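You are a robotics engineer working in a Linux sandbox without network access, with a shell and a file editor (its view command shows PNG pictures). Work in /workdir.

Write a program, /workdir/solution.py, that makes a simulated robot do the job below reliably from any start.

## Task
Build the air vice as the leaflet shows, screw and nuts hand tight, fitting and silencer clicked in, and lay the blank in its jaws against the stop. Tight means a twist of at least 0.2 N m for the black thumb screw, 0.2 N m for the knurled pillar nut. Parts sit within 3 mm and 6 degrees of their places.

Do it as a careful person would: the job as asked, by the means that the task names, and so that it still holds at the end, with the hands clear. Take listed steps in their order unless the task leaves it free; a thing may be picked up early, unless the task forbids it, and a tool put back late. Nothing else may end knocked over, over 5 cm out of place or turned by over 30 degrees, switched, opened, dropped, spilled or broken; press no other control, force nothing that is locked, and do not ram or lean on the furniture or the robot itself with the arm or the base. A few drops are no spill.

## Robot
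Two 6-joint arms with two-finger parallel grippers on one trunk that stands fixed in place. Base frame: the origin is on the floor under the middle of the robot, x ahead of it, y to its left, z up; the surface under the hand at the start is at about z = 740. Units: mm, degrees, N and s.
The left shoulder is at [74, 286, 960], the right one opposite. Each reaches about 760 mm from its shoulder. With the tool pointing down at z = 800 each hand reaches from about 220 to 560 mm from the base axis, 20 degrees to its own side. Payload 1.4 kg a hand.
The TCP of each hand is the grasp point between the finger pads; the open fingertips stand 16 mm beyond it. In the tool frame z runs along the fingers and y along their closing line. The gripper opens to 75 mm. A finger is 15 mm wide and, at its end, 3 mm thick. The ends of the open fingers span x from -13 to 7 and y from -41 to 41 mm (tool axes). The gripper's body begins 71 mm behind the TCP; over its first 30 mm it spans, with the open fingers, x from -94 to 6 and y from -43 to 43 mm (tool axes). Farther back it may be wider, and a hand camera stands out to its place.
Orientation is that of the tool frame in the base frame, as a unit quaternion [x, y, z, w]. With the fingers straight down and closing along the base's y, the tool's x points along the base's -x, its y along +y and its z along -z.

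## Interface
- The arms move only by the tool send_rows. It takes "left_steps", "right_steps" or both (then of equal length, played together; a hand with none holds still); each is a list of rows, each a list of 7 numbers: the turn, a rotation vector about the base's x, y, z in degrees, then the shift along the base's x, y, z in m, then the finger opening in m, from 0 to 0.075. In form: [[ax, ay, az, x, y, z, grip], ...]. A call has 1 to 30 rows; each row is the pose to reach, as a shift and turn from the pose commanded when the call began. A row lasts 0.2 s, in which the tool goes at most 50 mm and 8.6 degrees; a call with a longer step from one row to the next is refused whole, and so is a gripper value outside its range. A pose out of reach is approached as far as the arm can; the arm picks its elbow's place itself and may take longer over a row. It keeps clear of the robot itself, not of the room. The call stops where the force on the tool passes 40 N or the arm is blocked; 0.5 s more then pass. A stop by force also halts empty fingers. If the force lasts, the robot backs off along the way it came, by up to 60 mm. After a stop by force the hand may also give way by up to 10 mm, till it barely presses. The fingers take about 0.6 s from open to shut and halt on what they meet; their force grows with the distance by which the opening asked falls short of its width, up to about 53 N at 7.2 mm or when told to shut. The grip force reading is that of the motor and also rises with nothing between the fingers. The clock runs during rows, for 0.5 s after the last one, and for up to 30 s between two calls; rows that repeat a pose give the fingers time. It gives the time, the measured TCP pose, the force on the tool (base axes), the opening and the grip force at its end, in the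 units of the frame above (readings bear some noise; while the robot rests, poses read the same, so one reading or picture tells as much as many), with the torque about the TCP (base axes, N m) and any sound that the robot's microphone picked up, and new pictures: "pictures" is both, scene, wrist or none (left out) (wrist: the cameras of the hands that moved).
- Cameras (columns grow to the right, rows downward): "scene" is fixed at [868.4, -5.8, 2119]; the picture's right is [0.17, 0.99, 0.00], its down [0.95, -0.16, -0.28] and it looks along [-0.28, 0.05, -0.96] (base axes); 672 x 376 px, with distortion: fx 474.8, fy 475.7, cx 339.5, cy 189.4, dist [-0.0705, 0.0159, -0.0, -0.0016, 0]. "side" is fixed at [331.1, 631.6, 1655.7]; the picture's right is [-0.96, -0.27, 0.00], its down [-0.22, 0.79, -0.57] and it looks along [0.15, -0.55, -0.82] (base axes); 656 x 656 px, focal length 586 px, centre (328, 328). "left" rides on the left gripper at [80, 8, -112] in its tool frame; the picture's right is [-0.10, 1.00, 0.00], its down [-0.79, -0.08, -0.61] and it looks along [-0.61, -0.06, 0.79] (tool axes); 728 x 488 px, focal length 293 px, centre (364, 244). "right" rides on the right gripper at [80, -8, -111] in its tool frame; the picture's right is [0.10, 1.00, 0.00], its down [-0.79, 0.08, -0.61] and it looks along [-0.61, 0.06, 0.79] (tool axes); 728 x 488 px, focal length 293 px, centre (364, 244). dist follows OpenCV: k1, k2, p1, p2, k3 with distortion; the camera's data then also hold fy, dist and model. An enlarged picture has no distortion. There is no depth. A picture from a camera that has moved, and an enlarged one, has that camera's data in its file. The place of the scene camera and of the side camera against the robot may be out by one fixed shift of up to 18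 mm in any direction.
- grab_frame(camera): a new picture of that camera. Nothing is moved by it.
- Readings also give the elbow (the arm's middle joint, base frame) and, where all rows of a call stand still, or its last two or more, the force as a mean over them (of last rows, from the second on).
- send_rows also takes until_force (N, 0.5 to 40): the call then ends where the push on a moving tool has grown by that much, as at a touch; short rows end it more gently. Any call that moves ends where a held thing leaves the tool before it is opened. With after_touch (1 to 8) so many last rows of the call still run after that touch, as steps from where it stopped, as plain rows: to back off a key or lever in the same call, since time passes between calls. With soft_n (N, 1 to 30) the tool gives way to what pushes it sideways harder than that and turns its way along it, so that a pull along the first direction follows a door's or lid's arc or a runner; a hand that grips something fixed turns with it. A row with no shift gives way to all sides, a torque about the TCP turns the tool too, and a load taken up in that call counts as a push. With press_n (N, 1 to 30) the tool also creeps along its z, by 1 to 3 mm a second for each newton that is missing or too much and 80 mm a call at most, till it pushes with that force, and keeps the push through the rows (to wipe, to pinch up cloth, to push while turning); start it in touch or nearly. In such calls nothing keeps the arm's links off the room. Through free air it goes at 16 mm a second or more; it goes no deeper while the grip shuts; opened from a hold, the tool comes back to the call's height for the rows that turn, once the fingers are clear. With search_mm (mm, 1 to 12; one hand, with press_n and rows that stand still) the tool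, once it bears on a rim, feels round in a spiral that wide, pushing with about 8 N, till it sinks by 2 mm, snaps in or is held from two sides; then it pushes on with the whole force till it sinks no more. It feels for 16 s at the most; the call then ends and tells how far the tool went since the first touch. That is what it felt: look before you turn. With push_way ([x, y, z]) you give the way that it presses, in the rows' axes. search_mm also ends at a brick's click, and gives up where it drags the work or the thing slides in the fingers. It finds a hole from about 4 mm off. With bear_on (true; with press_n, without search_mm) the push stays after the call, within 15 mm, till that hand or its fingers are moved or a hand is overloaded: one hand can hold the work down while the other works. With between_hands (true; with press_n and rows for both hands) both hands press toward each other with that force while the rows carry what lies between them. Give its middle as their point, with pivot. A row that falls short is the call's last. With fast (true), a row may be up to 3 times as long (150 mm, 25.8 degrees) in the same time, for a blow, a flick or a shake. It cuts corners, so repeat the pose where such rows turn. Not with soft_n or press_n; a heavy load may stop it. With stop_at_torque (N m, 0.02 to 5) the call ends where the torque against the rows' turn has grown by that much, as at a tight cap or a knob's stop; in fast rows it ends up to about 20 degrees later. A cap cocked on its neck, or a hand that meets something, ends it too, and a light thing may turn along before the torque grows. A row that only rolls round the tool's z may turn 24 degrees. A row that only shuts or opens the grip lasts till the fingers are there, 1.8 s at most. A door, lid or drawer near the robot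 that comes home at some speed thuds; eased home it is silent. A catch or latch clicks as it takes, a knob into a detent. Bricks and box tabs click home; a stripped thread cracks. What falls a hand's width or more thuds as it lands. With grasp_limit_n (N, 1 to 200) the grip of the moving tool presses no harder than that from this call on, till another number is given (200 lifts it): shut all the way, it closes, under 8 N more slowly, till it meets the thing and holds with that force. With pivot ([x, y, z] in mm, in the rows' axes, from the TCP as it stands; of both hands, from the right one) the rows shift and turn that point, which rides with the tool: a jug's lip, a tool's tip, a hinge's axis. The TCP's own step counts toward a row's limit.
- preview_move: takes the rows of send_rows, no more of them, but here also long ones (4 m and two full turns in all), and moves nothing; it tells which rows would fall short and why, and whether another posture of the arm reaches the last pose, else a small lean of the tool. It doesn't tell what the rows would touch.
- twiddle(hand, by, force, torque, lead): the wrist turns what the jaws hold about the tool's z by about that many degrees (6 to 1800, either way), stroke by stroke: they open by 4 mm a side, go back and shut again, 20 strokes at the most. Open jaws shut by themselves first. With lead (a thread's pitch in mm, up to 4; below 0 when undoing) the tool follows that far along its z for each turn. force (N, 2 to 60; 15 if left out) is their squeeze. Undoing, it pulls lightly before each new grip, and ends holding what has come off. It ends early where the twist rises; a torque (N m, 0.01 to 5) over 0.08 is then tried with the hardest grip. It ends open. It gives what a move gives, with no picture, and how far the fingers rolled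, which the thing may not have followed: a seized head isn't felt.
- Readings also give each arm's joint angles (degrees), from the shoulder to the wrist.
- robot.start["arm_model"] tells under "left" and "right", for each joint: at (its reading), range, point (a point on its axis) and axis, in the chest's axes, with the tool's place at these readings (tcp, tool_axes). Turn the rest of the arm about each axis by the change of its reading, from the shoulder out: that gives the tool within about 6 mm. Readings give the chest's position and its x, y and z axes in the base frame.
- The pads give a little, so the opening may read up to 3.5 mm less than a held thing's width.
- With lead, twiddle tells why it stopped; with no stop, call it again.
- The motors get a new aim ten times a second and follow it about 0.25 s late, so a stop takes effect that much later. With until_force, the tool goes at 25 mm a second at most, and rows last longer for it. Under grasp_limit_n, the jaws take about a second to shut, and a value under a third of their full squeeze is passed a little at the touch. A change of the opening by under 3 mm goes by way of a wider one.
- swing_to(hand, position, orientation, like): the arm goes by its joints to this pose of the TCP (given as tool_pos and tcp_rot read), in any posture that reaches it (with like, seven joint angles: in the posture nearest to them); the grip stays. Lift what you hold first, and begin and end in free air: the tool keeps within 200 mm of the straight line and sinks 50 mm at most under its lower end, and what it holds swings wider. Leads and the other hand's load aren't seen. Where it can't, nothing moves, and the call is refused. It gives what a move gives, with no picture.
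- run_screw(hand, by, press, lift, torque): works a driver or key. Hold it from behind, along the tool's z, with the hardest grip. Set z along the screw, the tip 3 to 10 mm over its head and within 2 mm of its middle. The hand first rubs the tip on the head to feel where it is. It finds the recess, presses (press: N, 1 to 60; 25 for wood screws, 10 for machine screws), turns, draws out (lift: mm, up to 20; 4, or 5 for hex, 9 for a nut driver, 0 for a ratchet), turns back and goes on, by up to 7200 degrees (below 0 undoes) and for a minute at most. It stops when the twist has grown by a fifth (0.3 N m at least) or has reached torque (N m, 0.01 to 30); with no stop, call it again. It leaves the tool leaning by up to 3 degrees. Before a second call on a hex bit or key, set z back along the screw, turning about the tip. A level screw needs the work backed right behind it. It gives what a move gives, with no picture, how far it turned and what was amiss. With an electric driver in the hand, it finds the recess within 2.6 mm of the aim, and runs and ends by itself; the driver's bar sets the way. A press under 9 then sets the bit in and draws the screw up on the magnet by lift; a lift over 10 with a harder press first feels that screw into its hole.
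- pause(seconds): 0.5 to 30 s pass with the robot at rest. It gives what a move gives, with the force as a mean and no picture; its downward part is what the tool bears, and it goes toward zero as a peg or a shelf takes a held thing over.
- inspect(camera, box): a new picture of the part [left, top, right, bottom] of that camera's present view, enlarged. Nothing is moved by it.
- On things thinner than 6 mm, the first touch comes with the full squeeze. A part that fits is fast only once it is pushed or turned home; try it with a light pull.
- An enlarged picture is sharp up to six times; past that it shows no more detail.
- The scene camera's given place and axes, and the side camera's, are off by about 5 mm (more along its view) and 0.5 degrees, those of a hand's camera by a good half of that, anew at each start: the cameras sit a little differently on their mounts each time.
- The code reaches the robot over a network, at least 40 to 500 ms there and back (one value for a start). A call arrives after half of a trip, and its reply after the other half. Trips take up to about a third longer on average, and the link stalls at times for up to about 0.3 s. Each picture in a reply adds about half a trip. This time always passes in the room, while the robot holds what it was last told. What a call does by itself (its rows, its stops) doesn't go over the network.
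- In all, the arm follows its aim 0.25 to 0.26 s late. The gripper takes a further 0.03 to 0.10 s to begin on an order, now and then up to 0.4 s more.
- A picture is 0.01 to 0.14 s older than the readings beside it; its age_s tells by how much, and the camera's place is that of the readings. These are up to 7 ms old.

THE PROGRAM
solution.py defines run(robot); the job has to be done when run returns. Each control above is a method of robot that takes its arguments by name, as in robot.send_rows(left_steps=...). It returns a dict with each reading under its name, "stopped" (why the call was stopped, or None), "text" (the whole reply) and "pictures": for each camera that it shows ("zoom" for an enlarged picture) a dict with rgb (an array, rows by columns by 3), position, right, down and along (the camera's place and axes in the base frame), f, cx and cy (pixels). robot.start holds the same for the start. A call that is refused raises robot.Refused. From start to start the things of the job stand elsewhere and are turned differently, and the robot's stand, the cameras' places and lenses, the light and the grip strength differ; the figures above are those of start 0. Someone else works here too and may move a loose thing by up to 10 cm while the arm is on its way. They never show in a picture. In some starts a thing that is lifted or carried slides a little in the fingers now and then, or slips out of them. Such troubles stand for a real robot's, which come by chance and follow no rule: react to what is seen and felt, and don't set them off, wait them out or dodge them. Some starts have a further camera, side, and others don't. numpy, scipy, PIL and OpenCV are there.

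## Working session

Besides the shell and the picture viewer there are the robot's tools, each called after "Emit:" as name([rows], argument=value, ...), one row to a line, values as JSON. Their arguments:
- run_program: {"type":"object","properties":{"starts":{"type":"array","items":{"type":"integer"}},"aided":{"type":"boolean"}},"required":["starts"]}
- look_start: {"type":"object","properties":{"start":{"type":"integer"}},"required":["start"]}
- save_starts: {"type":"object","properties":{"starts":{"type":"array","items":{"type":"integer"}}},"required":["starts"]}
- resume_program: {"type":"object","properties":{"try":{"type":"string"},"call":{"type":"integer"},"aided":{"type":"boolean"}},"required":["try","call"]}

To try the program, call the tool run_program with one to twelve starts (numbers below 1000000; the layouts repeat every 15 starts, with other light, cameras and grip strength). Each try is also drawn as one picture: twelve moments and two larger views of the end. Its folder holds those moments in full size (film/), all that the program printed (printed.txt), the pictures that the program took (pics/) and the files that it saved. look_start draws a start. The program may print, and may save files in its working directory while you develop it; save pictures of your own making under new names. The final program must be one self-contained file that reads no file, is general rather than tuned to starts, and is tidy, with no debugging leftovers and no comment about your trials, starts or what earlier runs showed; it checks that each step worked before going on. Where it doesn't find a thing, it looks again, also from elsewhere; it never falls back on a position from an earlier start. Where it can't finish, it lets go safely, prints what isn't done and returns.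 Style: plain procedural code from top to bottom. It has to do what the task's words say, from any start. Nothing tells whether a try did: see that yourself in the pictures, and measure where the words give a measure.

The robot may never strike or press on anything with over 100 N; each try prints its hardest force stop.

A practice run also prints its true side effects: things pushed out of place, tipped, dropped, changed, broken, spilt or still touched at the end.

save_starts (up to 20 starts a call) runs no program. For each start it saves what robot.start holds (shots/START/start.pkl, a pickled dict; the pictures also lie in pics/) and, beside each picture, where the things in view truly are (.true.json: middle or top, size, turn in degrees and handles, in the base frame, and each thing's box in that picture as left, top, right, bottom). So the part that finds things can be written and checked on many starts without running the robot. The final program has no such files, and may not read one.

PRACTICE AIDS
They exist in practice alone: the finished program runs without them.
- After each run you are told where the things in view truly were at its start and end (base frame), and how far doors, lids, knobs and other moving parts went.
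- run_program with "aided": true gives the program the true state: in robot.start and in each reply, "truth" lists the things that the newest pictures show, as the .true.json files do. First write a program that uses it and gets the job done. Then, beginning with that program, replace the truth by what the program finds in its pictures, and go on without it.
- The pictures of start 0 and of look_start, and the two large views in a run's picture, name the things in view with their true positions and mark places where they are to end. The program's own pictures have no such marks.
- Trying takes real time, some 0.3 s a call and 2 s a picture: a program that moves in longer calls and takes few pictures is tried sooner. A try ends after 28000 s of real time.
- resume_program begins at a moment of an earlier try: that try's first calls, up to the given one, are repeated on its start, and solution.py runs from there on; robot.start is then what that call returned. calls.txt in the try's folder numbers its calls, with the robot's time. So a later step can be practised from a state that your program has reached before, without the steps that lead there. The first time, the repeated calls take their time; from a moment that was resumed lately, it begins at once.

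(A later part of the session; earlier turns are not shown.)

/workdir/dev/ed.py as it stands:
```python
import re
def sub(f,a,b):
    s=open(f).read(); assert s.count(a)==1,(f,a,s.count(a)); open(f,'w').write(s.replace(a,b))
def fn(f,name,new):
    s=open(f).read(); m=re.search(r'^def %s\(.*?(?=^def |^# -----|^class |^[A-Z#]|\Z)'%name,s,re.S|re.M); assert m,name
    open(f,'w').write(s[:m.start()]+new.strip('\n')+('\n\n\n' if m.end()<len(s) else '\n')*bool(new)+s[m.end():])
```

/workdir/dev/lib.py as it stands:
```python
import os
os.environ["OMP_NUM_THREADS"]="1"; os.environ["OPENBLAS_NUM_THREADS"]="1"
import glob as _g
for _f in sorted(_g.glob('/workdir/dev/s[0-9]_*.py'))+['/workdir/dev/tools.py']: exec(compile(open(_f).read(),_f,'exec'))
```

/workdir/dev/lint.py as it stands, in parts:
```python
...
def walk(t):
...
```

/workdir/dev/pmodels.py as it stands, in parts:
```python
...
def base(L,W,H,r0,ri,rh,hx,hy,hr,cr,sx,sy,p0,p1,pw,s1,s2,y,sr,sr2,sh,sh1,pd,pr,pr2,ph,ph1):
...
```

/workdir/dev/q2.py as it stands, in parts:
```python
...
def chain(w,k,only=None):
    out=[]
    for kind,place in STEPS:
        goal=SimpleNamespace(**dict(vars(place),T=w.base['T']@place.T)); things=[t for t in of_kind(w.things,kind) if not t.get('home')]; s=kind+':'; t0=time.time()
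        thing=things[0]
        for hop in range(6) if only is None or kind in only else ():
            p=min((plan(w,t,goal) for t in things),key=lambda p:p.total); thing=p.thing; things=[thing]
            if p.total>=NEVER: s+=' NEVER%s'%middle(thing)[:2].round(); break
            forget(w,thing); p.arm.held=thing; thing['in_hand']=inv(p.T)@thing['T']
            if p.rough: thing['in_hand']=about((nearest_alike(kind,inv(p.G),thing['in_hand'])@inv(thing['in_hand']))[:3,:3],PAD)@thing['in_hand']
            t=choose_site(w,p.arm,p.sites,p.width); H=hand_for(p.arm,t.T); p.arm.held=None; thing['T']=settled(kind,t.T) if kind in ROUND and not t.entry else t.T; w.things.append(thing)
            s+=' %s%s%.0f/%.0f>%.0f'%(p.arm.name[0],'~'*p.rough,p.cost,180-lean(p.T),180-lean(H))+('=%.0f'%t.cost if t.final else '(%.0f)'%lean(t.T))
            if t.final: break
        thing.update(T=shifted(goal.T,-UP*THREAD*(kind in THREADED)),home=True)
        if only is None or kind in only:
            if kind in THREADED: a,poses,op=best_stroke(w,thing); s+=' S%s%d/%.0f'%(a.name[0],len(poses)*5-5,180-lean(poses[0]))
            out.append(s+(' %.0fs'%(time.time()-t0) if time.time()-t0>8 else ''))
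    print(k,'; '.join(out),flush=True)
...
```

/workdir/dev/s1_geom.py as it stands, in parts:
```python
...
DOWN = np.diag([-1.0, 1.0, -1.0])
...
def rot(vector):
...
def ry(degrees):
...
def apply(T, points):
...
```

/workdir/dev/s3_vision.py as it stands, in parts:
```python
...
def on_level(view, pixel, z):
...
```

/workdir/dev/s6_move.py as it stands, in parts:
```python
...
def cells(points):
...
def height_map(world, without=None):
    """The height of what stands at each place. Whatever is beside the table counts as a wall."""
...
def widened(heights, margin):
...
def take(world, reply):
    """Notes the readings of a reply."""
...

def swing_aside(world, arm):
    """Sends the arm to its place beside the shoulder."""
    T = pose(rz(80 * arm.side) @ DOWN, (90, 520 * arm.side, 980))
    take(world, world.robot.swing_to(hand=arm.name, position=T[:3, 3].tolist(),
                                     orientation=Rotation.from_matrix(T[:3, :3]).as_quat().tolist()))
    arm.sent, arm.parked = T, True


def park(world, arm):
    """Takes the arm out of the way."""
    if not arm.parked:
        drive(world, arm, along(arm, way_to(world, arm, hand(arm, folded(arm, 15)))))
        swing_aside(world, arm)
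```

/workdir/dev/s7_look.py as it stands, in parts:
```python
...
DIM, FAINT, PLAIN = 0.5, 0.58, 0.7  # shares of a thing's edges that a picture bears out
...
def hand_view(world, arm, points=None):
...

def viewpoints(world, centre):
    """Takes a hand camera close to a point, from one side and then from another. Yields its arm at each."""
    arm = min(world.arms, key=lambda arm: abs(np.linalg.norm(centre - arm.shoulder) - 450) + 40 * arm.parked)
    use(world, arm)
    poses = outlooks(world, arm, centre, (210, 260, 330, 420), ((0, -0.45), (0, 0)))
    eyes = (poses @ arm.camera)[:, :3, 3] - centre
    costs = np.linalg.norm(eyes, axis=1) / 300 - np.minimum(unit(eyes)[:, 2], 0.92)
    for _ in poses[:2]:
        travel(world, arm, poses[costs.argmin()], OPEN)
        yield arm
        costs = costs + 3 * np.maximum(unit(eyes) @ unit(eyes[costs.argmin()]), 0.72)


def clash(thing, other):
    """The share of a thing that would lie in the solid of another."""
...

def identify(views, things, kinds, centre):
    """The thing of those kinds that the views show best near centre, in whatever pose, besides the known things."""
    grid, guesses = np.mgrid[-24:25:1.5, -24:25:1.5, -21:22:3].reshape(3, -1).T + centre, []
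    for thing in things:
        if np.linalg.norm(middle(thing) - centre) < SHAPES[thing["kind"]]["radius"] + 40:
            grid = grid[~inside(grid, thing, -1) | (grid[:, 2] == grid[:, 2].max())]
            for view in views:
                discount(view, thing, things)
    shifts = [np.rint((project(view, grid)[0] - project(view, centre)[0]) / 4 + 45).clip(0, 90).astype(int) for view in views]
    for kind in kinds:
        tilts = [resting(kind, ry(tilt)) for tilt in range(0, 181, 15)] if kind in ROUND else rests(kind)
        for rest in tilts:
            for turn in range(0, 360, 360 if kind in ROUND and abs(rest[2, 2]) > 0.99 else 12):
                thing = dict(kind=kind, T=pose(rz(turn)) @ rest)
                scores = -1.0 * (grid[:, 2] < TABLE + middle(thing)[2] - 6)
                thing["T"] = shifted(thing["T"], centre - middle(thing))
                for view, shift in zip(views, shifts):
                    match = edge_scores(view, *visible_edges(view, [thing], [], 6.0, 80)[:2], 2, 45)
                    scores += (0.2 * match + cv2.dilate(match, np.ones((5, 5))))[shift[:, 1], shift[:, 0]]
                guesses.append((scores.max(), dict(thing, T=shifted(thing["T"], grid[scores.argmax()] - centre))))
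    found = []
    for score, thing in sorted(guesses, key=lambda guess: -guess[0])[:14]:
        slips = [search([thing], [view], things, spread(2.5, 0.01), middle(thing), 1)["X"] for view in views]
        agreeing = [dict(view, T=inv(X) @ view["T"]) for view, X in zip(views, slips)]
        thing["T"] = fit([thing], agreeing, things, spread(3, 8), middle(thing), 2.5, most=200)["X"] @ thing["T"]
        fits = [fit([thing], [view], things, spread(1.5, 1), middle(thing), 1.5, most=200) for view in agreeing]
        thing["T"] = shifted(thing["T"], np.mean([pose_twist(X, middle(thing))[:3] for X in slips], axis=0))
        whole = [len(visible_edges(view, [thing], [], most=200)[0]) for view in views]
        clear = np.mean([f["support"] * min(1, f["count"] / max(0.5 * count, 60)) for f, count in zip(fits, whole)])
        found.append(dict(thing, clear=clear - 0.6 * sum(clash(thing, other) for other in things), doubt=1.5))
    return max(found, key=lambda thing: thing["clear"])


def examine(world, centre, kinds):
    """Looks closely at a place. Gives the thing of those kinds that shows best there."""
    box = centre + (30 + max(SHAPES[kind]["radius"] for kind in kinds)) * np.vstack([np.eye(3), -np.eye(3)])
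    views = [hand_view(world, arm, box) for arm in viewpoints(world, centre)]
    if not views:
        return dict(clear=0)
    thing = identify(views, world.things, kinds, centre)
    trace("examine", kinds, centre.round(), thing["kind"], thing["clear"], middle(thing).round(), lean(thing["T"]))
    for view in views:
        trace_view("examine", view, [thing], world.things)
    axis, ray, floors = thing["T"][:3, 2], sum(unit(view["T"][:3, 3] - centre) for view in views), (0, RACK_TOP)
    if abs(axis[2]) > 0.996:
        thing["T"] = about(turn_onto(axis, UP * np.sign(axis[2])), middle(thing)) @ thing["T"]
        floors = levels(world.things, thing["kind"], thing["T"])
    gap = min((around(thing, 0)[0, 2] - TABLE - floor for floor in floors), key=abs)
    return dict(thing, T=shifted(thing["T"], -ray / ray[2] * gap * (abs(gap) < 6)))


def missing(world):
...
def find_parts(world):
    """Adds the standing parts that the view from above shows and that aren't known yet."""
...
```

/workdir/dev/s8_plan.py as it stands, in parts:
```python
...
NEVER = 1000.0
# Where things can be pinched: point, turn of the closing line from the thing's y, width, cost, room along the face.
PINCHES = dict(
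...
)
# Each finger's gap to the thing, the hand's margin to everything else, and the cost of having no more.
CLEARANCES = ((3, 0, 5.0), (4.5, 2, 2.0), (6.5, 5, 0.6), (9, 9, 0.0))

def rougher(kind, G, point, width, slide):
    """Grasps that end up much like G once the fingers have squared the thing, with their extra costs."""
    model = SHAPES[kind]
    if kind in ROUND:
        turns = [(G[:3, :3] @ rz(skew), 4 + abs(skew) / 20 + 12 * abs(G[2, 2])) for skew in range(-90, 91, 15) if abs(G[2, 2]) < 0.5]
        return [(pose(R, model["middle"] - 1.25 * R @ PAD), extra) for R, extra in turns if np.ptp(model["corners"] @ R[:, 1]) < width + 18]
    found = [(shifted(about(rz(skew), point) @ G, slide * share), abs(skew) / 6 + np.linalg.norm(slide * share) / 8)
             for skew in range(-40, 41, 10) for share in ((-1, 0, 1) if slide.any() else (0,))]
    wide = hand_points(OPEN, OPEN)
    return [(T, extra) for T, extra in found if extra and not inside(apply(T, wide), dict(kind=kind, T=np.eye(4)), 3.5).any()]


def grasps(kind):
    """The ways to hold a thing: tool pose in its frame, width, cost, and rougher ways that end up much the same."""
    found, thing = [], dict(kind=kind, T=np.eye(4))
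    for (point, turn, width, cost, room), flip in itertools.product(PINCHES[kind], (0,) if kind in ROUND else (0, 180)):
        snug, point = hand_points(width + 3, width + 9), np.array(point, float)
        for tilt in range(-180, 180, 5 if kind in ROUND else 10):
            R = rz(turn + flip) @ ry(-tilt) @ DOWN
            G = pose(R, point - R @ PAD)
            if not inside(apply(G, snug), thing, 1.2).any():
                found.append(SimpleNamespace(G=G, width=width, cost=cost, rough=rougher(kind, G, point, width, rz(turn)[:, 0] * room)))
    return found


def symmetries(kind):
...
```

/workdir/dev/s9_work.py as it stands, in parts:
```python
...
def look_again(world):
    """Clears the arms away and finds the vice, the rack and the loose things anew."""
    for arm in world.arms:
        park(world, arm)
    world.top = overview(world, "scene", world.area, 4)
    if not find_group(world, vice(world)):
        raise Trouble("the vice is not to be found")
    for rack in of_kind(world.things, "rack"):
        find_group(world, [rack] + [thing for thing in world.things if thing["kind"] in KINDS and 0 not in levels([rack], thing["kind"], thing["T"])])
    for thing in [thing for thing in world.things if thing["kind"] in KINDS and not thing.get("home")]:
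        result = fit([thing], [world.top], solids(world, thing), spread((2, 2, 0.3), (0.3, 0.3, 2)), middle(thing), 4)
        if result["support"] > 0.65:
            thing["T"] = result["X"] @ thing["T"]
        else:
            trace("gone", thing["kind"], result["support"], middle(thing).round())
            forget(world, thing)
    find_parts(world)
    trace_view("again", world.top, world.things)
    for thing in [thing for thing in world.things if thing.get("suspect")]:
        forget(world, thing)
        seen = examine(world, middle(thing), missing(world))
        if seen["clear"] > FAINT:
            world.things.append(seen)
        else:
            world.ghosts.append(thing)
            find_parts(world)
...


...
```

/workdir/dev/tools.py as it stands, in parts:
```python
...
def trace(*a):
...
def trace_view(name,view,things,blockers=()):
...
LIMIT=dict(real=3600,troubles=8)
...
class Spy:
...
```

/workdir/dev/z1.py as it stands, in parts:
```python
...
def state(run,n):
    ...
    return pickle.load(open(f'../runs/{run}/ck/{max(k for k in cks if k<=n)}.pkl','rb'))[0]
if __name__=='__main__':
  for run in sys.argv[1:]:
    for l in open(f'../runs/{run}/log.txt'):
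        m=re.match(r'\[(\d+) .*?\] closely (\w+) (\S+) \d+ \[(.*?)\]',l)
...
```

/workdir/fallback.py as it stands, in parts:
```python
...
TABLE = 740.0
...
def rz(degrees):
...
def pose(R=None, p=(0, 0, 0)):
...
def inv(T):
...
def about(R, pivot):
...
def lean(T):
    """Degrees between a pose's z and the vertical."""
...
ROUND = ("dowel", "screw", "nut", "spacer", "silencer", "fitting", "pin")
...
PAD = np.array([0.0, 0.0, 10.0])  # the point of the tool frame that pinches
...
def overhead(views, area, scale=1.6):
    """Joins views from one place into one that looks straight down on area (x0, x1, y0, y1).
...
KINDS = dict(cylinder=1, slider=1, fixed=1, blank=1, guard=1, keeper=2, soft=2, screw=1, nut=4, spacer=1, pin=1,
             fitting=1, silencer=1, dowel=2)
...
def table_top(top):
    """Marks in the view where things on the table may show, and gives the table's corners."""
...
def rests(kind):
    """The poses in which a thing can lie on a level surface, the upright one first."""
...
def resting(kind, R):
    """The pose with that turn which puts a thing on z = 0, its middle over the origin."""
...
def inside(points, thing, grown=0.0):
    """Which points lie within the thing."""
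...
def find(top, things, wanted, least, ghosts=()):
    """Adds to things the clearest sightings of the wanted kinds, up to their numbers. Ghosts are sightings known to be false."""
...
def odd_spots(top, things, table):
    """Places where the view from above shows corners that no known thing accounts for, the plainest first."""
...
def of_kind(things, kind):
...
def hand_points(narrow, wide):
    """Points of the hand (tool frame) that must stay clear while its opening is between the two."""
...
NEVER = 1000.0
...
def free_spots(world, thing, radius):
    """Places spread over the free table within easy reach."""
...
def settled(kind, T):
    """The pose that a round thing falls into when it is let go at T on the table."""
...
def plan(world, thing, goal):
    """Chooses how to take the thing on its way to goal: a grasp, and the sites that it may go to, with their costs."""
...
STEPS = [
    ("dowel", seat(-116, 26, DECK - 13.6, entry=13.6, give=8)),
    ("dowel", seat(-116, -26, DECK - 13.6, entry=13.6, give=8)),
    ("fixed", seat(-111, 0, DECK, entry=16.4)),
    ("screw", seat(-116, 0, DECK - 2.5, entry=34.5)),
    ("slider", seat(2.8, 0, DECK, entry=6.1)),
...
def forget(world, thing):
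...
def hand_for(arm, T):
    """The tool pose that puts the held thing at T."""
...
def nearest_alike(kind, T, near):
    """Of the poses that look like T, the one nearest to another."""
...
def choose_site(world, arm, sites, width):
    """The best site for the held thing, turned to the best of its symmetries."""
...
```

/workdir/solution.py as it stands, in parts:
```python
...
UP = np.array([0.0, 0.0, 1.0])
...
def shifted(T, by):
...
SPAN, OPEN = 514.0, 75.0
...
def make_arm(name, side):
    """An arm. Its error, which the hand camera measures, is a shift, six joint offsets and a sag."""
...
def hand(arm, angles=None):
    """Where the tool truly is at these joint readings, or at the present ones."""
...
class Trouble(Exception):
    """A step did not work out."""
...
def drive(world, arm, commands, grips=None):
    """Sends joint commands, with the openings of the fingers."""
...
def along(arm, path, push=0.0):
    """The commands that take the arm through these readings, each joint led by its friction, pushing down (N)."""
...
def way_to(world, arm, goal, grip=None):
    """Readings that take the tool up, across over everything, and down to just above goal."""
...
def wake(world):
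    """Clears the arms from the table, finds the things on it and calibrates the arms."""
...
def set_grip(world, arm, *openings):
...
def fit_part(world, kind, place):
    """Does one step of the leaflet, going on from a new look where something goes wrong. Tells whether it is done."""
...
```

View /workdir/runs/057_start117/film.png

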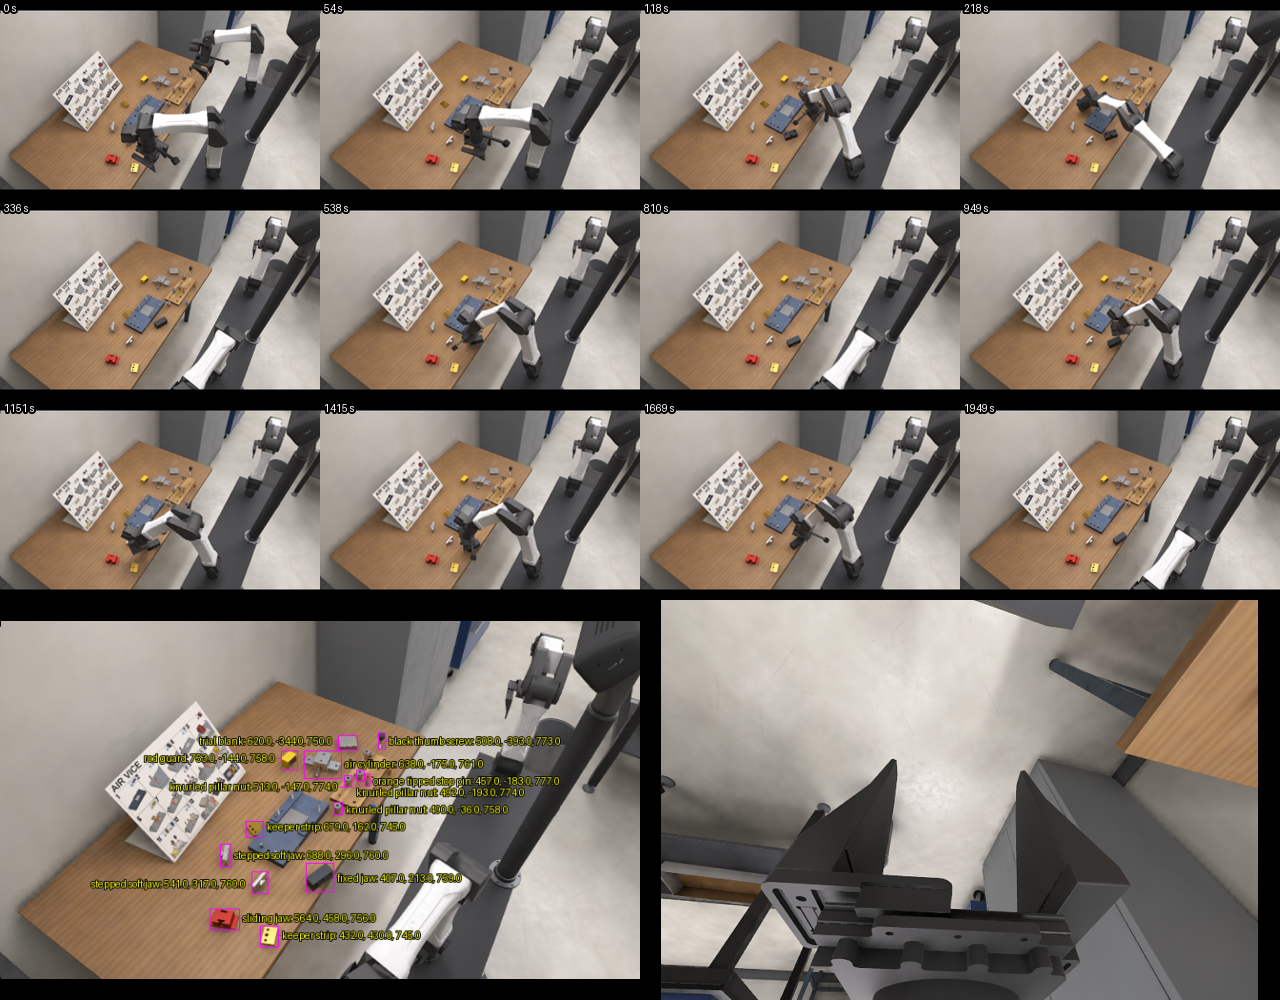

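```bash
cd /workdir/dev; cat > q3.py <<'E'
# can each part be righted from each rest?
from z1 import *
import lib
lib.trace=lambda *a:None
def world_at(run,kind):
    n=0
    for l in open(f'../runs/{run}/log.txt'):
        if 'DONE' in l:
            if l.split()[-1]==kind: break
            n=int(l[1:].split()[0])
    w=state(run,n or 45); w.grasps={}
    for a in w.arms: a.local=np.eye(4); a.failures=[]
    return w
def chain(w,thing,place):
    kind=thing['kind']; goal=SimpleNamespace(**dict(vars(place),T=w.base['T']@place.T)); s=''; t0=time.time()
    for hop in range(8):
        p=plan(w,thing,goal)
        if p.total>=NEVER: s+=' NEVER'; break
        forget(w,thing); p.arm.held=thing; thing['in_hand']=inv(p.T)@thing['T']
        if p.rough: thing['in_hand']=about((nearest_alike(kind,inv(p.G),thing['in_hand'])@inv(thing['in_hand']))[:3,:3],PAD)@thing['in_hand']
        try: t=choose_site(w,p.arm,p.sites,p.width)
        except Trouble: s+=' NOSITE'; p.arm.held=None; w.things.append(thing); break
        H=hand_for(p.arm,t.T); p.arm.held=None; thing['T']=settled(kind,t.T) if kind in ROUND and not t.entry else t.T; w.things.append(thing)
        s+=' %s%s%.0f/%.0f>%.0f'%(p.arm.name[0],'~'*p.rough,p.cost,180-lean(p.T),180-lean(H))+('=%.0f'%t.cost if t.final else '(%s)'%''.join('%+.0f'%x for x in t.T[2,:3]).replace('+0','0').replace('-0','0').replace('1',''))
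        if t.final: break
    return s+' [%.0fs]'%(time.time()-t0)
if __name__=='__main__':
  run=sys.argv[1]
  for kind in sys.argv[2:]:
    w=world_at(run,kind); place=[p for k,p in STEPS if k==kind][0]
    thing=[t for t in of_kind(w.things,kind) if not t.get('home')][0]
    spot=free_spots(w,thing,45)[0]
    for rest in rests(kind)[1:]:
        thing['T']=pose(rz(30),spot)@rest
        print(kind,rest[2,:3],spot[:2],chain(w,thing,place),flush=True)
E
(timeout 560 python3 q3.py 056_start87 fixed slider keeper blank > /tmp/a.txt 2>&1 &  timeout 560 python3 q3.py 056_start87 cylinder soft guard > /tmp/b.txt 2>&1; wait); cat /tmp/a.txt /tmp/b.txt
```

```text
fixed [0. 1. 0.] [450.  30.]  r~4/41>50(00+) l0/20>20=0 [4s]
fixed [-1.  0.  0.] [450.  30.]  NEVER [1s]
fixed [1. 0. 0.] [450.  30.]  NEVER [2s]
fixed [ 0. -1.  0.] [450.  30.]  l0/50>40(00+) l0/20>20=0 [4s]
fixed [ 0.  0. -1.] [450.  30.]  r~2/30>60(0-0) l0/50>40=0 [5s]
slider [-1.  0.  0.] [ 480. -440.]  r0/0>0(-00) r0/40>50(00+) l0/30>30=0 [13s]
slider [1. 0. 0.] [ 480. -440.]  r0/50>40(00+) r0/30>30(00+) l0/30>30=0 [11s]
slider [ 0.   -0.92 -0.39] [ 480. -440.]  NEVER [7s]
slider [ 0.    0.92 -0.39] [ 480. -440.]  NEVER [6s]
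slider [ 0.  0. -1.] [ 480. -440.]  NEVER [6s]
keeper [0. 1. 0.] [470. 410.]  l0/40>50(00-) l1/40>40=2 [10s]
keeper [-1.  0.  0.] [470. 410.]  l~3/60>30(00-) l1/40>40=2 [9s]
keeper [1. 0. 0.] [470. 410.]  l~3/60>30(00+) l1/40>40=2 [9s]
keeper [ 0. -1.  0.] [470. 410.]  l0/40>50(00+) l1/40>40=2 [8s]
keeper [ 0.  0. -1.] [470. 410.]  l0/0>0(00-) l1/40>40=2 [10s]
blank [0. 1. 0.] [470. 320.]  l1/40>50(00-) l0/30>30=2 [8s]
blank [-1.  0.  0.] [470. 320.]  l0/50>40(00-) l0/30>30=2 [6s]
blank [1. 0. 0.] [470. 320.]  l0/50>40(00+) l0/30>30=2 [6s]
blank [ 0. -1.  0.] [470. 320.]  l1/40>50(00+) l0/30>30=2 [6s]
blank [ 0.  0. -1.] [470. 320.]  l0/30>30=2 [2s]
cylinder [-1.  0.  0.] [470. 410.]  l0/10>10(-00) l0/50>40(00+) l0/40>40=0 [8s]
cylinder [1. 0. 0.] [470. 410.]  l0/50>40(00+) l0/40>40=0 [4s]
cylinder [ 0.  0. -1.] [470. 410.]  NEVER [4s]
soft [1. 0. 0.] [470. 410.]  l0/50>40(00+) l1/20>20=6 [8s]
soft [ 0. -1.  0.] [470. 410.]  l1/50>40=6 [3s]
soft [0. 1. 0.] [470. 410.]  l1/30>60(00+) l1/20>20=6 [8s]
soft [-1.  0.  0.] [470. 410.]  l0/0>0(-00) l1/30>60=11 [12s]
soft [ 0.67  0.   -0.74] [470. 410.]  l0/28>20(+00) l0/50>40(00+) l1/20>20=6 [15s]
guard [1. 0. 0.] [470. 320.]  l0/50>40(00+) l1/30>30=5 [6s]
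guard [0. 1. 0.] [470. 320.]  l~11/48>60(00+) l1/30>30=5 [6s]
guard [ 0. -1.  0.] [470. 320.]  l1/30>60=7 [2s]
guard [-1.  0.  0.] [470. 320.]  l0/0>0(-00) l0/40>50(00+) l1/30>30=5 [15s]
guard [ 0.  0. -1.] [470. 320.]  l1/50>40(+00) l0/40>50(00+) l1/30>30=5 [15s]
```

```bash
cd /workdir/dev; rm -rf ../bak; mkdir ../bak; cp s[0-9]_*.py ../bak/; sed -n 45,84p s4_arm.py; grep -n "^def " s1_geom.py | tr '\n' ' '; python3 - <<'E'
from ed import *
s=open('s8_plan.py').read()
a=s.index('# Where things can be pinched'); b=s.index("# Each finger's gap")
s=s[:a]+'''# Axes whose y, the fingers' closing line, runs along a thing's x, y or z.
CLOSING = dict(x=rz(90), y=rz(0), z=np.roll(np.eye(3), 1, 0))
# Where things can be pinched: point, closing line, width, cost, room along the face.
PINCHES = dict(
    dowel=[((0, 0, 24), "y", 10, 0, 0)],
    pin=[((0, 0, 50), "y", 10, 0, 0)],
    screw=[((0, 0, 60), "y", 26, 0, 0)],
    nut=[((0, 0, 31), "y", 25, 0, 0), ((0, 0, 12), "y", 15, 3, 0)],
    fitting=[((0, 0, 24), "y", 14, 0, 0)],
    silencer=[((0, 0, 20), "y", 14, 0, 0)],
    fixed=[((-1, 0, 17), "x", 38, 0, 22), ((-2, 0, 16), "z", 32, 4, 0)],
    slider=[((0, 0, 16), "x", 40, 0, 14), ((0, 0, 20), "y", 50, 0, 12), ((0, 6, 16), "z", 32, 4, 0)],
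    keeper=[((0, 0, 9), "x", 48, 0, 12), ((0, 8, 9), "x", 48, 0.3, 0), ((0, 0, 9), "y", 36, 0, 17)],
    cylinder=[((0, 0, 35), "x", 60, 0, 16), ((-1, 0, 30), "y", 50, 0, 18), ((21, 0, 28), "y", 50, 8, 0)],
    soft=[((5, 0, 28), "y", 56, 0, 0), ((5.8, 19, 33), "x", 11.6, 0.5, 0), ((5.8, -19, 33), "x", 11.6, 0.5, 0)],
    guard=[((0, 0, 28), "y", 51, 0, 10), ((0, 0, 37), "x", 32.8, 1, 20)],
    blank=[((0, 0, 14), "y", 56.4, 0, 22), ((0, 0, 14), "x", 64, 1, 19)],
)
'''+s[b:]
open('s8_plan.py','w').write(s)
sub('s8_plan.py','def rougher(kind, G, point, width, slide):','def rougher(kind, G, point, width, slide, axis):')
sub('s8_plan.py','about(rz(skew), point) @ G, slide * share)','about(rot(axis * np.radians(skew)), point) @ G, slide * share)')
fn('s8_plan.py','grasps','''def grasps(kind):
    """The ways to hold a thing: tool pose in its frame, width, cost, and rougher ways that end up much the same."""
    found, thing = [], dict(kind=kind, T=np.eye(4))
    for (point, line, width, cost, room), flip in itertools.product(PINCHES[kind], (0,) if kind in ROUND else (0, 180)):
        snug, point, axes = hand_points(width + 3, width + 9), np.array(point, float), CLOSING[line]
        for tilt in range(-180, 180, 5 if kind in ROUND else 10):
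            R = axes @ rz(flip) @ ry(-tilt) @ DOWN
            G = pose(R, point - R @ PAD)
            if not inside(apply(G, snug), thing, 1.2).any():
                rough = rougher(kind, G, point, width, axes[:, 0] * room, axes[:, 2])
                found.append(SimpleNamespace(G=G, width=width, cost=cost, rough=rough))
    return found
''')
E
(timeout 560 python3 q3.py 056_start87 fixed cylinder > /tmp/a.txt 2>&1 &  timeout 560 python3 q3.py 056_start87 slider > /tmp/b.txt 2>&1; wait); cat /tmp/a.txt /tmp/b.txt
```

```text
def make_arm(name, side):
    """An arm. Its error, which the hand camera measures, is a shift, six joint offsets and a sag."""
    return SimpleNamespace(
        name=name, side=side, shoulder=np.array([60.0, 300 * side, 960]), camera=None, local=np.eye(4),
        error=np.r_[np.zeros(9), 0.3], doubt=np.diag(np.square([18, 18, 3, 0.8, 0.8, 0.8, 2.2, 1.8, 2.8, 0.3])),
        angles=None, sent=None, grip=OPEN, opening=OPEN, held=None, load=np.zeros(6), trim=np.zeros(6), parked=False,
        failures=[])


def sag(angles):
    """How much the arm's weight bends each joint, relatively."""
    upper, fore, wrist = np.moveaxis(np.sin(np.radians(np.cumsum(angles[..., 1:4], -1) - (0, CROOK, 0))), -1, 0)
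    return np.stack([0 * upper, upper + 0.6 * fore + 0.2 * wrist, 1.5 * fore + 0.45 * wrist, wrist, 0 * upper, 0 * upper], -1)


def bearing(arm, point):
    """The direction from the arm's shoulder to a point, in degrees."""
    return np.degrees(np.arctan2(*(point - arm.shoulder)[1::-1]))


def stretch(angles):
    """How far the arm is stretched beyond the postures in which its readings can be relied on: 0, or up to 3."""
    return np.maximum(66 - angles[..., 2], 0) / 12


def hand(arm, angles=None):
    """Where the tool truly is at these joint readings, or at the present ones."""
    angles = arm.angles if angles is None else angles
    return arm.local @ shifted(tool_pose(arm, angles + arm.error[3:9] + arm.error[9] * sag(angles))[0], arm.error[:3])


def readings_for(arm, T):
    """The joint readings that put the tool at a pose or a stack of them, and the room left to the arm's limits."""
    T = pose(p=-arm.error[:3]) @ inv(arm.local) @ T
    angles, short = joint_angles(arm, T)
    angles = angles - arm.error[3:9]
    angles = angles - arm.error[9] * sag(angles)
    room = np.minimum(np.minimum(angles - LIMITS[0], LIMITS[1] - angles).min(-1), -short)
    return np.clip(angles, *LIMITS), room
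23:def rot(vector): 27:def rotvec(R): 31:def ry(degrees): 35:def rz(degrees): 39:def pose(R=None, p=(0, 0, 0)): 47:def inv(T): 51:def apply(T, points): 55:def shifted(T, by): 59:def about(R, pivot): 63:def twist_pose(twist, pivot): 67:def pose_twist(X, pivot): 71:def unit(v): 75:def lean(T): 80:def heading(T): 84:def turn_onto(a, b): 90:def spread(mm, degrees, R=np.eye(3)): 98:def lever(by): 107:def hull_planes(points): 113:def line_points(a, b, step): 119:def ring_points(F, radius, z, count): 125:def box_creases(boxes, step): 141:def shape(boxes=(), lathes=(), holes=(), lines=(), lumps=(), step=0.7): 172:def upright(x, y, profile): 176:def drum(radius, z0, z1, x=0): 180:def block(x0, x1, y0, y1, z0, z1): 184:def t_slot(face, way, half): fixed [0. 1. 0.] [450.  30.]  r~4/41>50(00+) l0/20>20=0 [6s]
fixed [-1.  0.  0.] [450.  30.]  r~6/40>50(0-0) l0/40>50=1 [8s]
fixed [1. 0. 0.] [450.  30.]  r~6/40>50(0-0) l0/30>60=2 [7s]
fixed [ 0. -1.  0.] [450.  30.]  l0/50>40(00+) l0/20>20=0 [5s]
fixed [ 0.  0. -1.] [450.  30.]  r~2/30>60(0-0) l0/50>40=0 [8s]
cylinder [-1.  0.  0.] [470. 410.]  l0/10>10(-00) l0/50>40(00+) l0/40>40=0 [8s]
cylinder [1. 0. 0.] [470. 410.]  l0/50>40(00+) l0/40>40=0 [5s]
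cylinder [ 0.  0. -1.] [470. 410.]  l0/10>10(00-) l8/40>50(+00) l0/40>50(00+) l0/40>40=0 [13s]
slider [-1.  0.  0.] [ 480. -440.]  r0/0>0(-00) r0/40>50(00+) l0/30>30=0 [18s]
slider [1. 0. 0.] [ 480. -440.]  r0/50>40(00+) r0/30>30(00+) l0/30>30=0 [12s]
slider [ 0.   -0.92 -0.39] [ 480. -440.]  r0/3>3(0-0) r4/45>50(-00) r0/40>50(00+) l0/30>30=0 [31s]
slider [ 0.    0.92 -0.39] [ 480. -440.]  r4/54>40(-00) l0/50>40(00+) l0/30>30=0 [19s]
slider [ 0.  0. -1.] [ 480. -440.]  r0/30>37(0+0) r4/54>40(-00) l0/50>40(00+) l0/30>30=0 [36s]
```

```bash
cd /workdir/dev; sed -n '/^def on_level/,/^def [a-np-z]/p' s3_vision.py | head -8; python3 - <<'E'
from ed import *
fn('s6_move.py','swing_aside','''def swing_aside(world, arm):
    """Sends the arm to its place beside the shoulder, so far back that it hides nothing ahead from the scene camera."""
    eye = np.array(world.robot.start["pictures"]["scene"]["position"])
    for swing in range(80, 121, 10):
        T = pose(rz(swing * arm.side), arm.shoulder) @ pose(DOWN, (222, 0, 20))
        wrist = apply(T, (-44, 0, -230)) + (50, 0, 0)
        if eye[0] + (wrist - eye)[0] * (eye[2] - TABLE) / (eye - wrist)[2] < 190:
            break
    take(world, world.robot.swing_to(hand=arm.name, position=T[:3, 3].tolist(),
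                                     orientation=Rotation.from_matrix(T[:3, :3]).as_quat().tolist()))
    arm.sent, arm.parked = T, True
''')
sub('s7_look.py','''def viewpoints(world, centre):''','''def viewpoints(world, centre, distances=(210, 260, 330, 420)):''')
sub('s7_look.py','''centre, (210, 260, 330, 420), ((0, -0.45), (0, 0)))''','''centre, distances, ((0, -0.45), (0, 0)))''')
sub('s7_look.py','''def identify(views, things, kinds, centre):
    """The thing of those kinds that the views show best near centre, in whatever pose, besides the known things."""
''','''def attitudes(kind, leaning):
    """The poses, but for a turn about the vertical, in which a thing may lie, or else lean on something."""
    if kind in ROUND:
        return [resting(kind, ry(tilt)) for tilt in range(0, 181, 15)]
    if leaning:
        return [resting(kind, ry(tilt) @ axes.T) for axes in CLOSING.values() for tilt in range(0, 360, 18) if tilt % 90]
    return rests(kind)


def identify(views, things, kinds, centre, leaning=False):
    """The thing of those kinds that the views show best near centre, in whatever pose, besides the known things."""
    views = [dict(view, cache={}) for view in views]
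''')
sub('s7_look.py','''        tilts = [resting(kind, ry(tilt)) for tilt in range(0, 181, 15)] if kind in ROUND else rests(kind)
        for rest in tilts:
''','''        for rest in attitudes(kind, leaning):
''')
sub('s7_look.py','''clear=clear - 0.6 * sum(''','''clear=clear - 0.03 * leaning - 0.6 * sum(''')
sub('s7_look.py','''    thing = identify(views, world.things, kinds, centre)
''','''    thing, blocks = identify(views, world.things, kinds, centre), [kind for kind in kinds if kind not in ROUND]
    if thing["clear"] < PLAIN and len(blocks) == 1:
        trace("flat", thing["kind"], thing["clear"])
        thing = max(thing, identify(views, world.things, blocks, centre, True), key=lambda thing: thing["clear"])
''')
fn('s7_look.py','seek','''def complete(world):
    return not set(missing(world)) - {"spacer"}


def look_around(world):
    """Goes over the table with the hand cameras while parts are missing, for those that the scene camera can't see."""
    x0, x1, y0, y1 = world.area
    for y, x in itertools.product(np.linspace(y0, y1, 9)[1::2], np.linspace(x0, x1, 5)[1::2]):
        arm = None if complete(world) else next(viewpoints(world, np.array([x, y, TABLE]), (400, 470)), None)
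        if arm:
            area = (max(x - 190, x0), x + 190, y - 250, y + 250)
            top = overhead([hand_view(world, arm, np.array(list(itertools.product(area[:2], area[2:], [TABLE]))))], area)
            table_top(top)
            find_parts(world, top)
            trace_view("around", top, world.things)


def seek(world):
    """Examines the odd spots of the view from above while parts are missing, those last that have shown little before.

    A faint sighting counts only when no other spot shows that part better, and a dim one only as a last resort.
    """
    heights, unsure = widened(height_map(world), 6).clip(TABLE, TABLE + 60), []
    tops = [(pixel, heights[cells(on_level(world.top, pixel, TABLE + 25))]) for pixel in odd_spots(world.top, world.things, world.table)]
    spots = [on_level(world.top, pixel, max(top + 5, TABLE + 18)) for pixel, top in tops]
    visits = [sum(np.linalg.norm(spot - other) < 15 for other in world.barren) for spot in spots]
    for i in np.argsort(visits, kind="stable"):
        if not complete(world):
            thing = examine(world, spots[i], missing(world))
            if thing["clear"] > (DIM if visits[i] else FAINT):
                (world.things if thing["clear"] > PLAIN else unsure).append(thing)
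            if thing["clear"] < FAINT:
                world.barren.append(spots[i])
    for least in (FAINT, DIM):
        for thing in sorted(unsure, key=lambda thing: -thing["clear"]):
            if thing["clear"] > least and thing["kind"] in missing(world) and sum(clash(thing, other) for other in world.things) < 0.3:
                world.things.append(thing)
        if least == FAINT:
            look_around(world)
''')
fn('s7_look.py','find_parts','''def find_parts(world, top):
    """Adds the standing parts that a view from above shows and that aren't known yet."""
    for rounds, least in ((False, 0.95), (True, 1.1)):
        find(top, world.things, {kind: n for kind, n in KINDS.items() if (kind in ROUND) == rounds}, least, world.ghosts)
''')
for f in ('s7_look.py','s9_work.py'):
    s=open(f).read().replace('find_parts(world)','find_parts(world, top)' if f[1]=='7' else 'find_parts(world, world.top)'); open(f,'w').write(s)
E
grep -n "find_parts" s*.py; python3 lint.py; cat ../devsol.py; cat R
```

```text
def on_level(view, pixel, z):
    ray = sight(view, pixel)
    return view["T"][:3, 3] + ray * (z - view["T"][2, 3]) / min(ray[2], -0.02)


def middle(thing):
s7_look.py:268:            find_parts(world, top)
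s7_look.py:313:def find_parts(world, top):
s7_look.py:337:    find_parts(world, top)
s9_work.py:493:    find_parts(world, world.top)
s9_work.py:502:            find_parts(world, world.top)
unused {'PLATE'}
import sys
sys.path.insert(0,'/workdir/dev')
import lib
from lib import Spy,Cap,LIMIT
def run(robot):
    LIMIT.update(real=4200,troubles=10)
    try: lib.run(Spy(robot))
    except Cap: print('CAPPED')
#!/bin/bash
# R run call first last : solution.py that resumes steps first..last
cat > /workdir/solution.py <<F
import sys
sys.path.insert(0,'/workdir/dev')
from lib import *
def run(robot):
    LIMIT.update(real=${REAL:-1500},troubles=${TR:-4})
    world=restore(Spy(robot),'$1',$2)
    try:
        $5
        for k in range($3,$4+1): print(k,fit_part(world,*STEPS[k]))
    except Cap: print('CAPPED')
F
```

```bash
cd /workdir; cat > dropsol.py <<'E'
import sys,os
sys.path.insert(0,'/workdir/dev')
import lib
from lib import *
def run(robot):
    LIMIT.update(real=3300,troubles=45)
    rng=np.random.default_rng(abs(hash(os.getcwd()))%9999)
    world=SimpleNamespace(robot=Spy(robot), arms=[make_arm("left", 1), make_arm("right", -1)], things=[], ghosts=[],barren=[], cameras={}, grasps={}, clicked=False)
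    put=lib.put_down; todo=[0]
    def dropping(world,arm,target,width):
        if todo[0] and (target.final or rng.random()<0.4):
            todo[0]=0
            way=way_to(world,arm,shifted(hand_for(arm,target.T),UP*(target.entry+20)))
            k=int(rng.integers(3,len(way)-1)); c=along(arm,way)[:k+2]
            with contextlib.suppress(Trouble): drive(world,arm,c,np.where(np.arange(len(c))<k,0,min(width+14,OPEN)))
            set_grip(world,arm,min(width+14,OPEN),min(width+14,OPEN)); set_grip(world,arm,0,0,0)
            trace('DROP',arm.held['kind'],(hand(arm)@arm.held['in_hand'])[:3,3].round())
            raise Trouble('drop')
        return put(world,arm,target,width)
    lib.put_down=dropping; lib.THREADED=(); lib.print=lambda *a:None
    try:
        wake(world)
        for k,step in enumerate(STEPS):
            if k in (9,10,11): continue
            todo[0]=rng.random()<0.75; LIMIT['troubles']=5
            if not fit_part(world,*step): print('FAILED',k); break
        else: print('ALL')
    except Cap: print('CAPPED at',k,step[0],LIMIT)
E
cp dropsol.py solution.py
```

```text
(no output)
```

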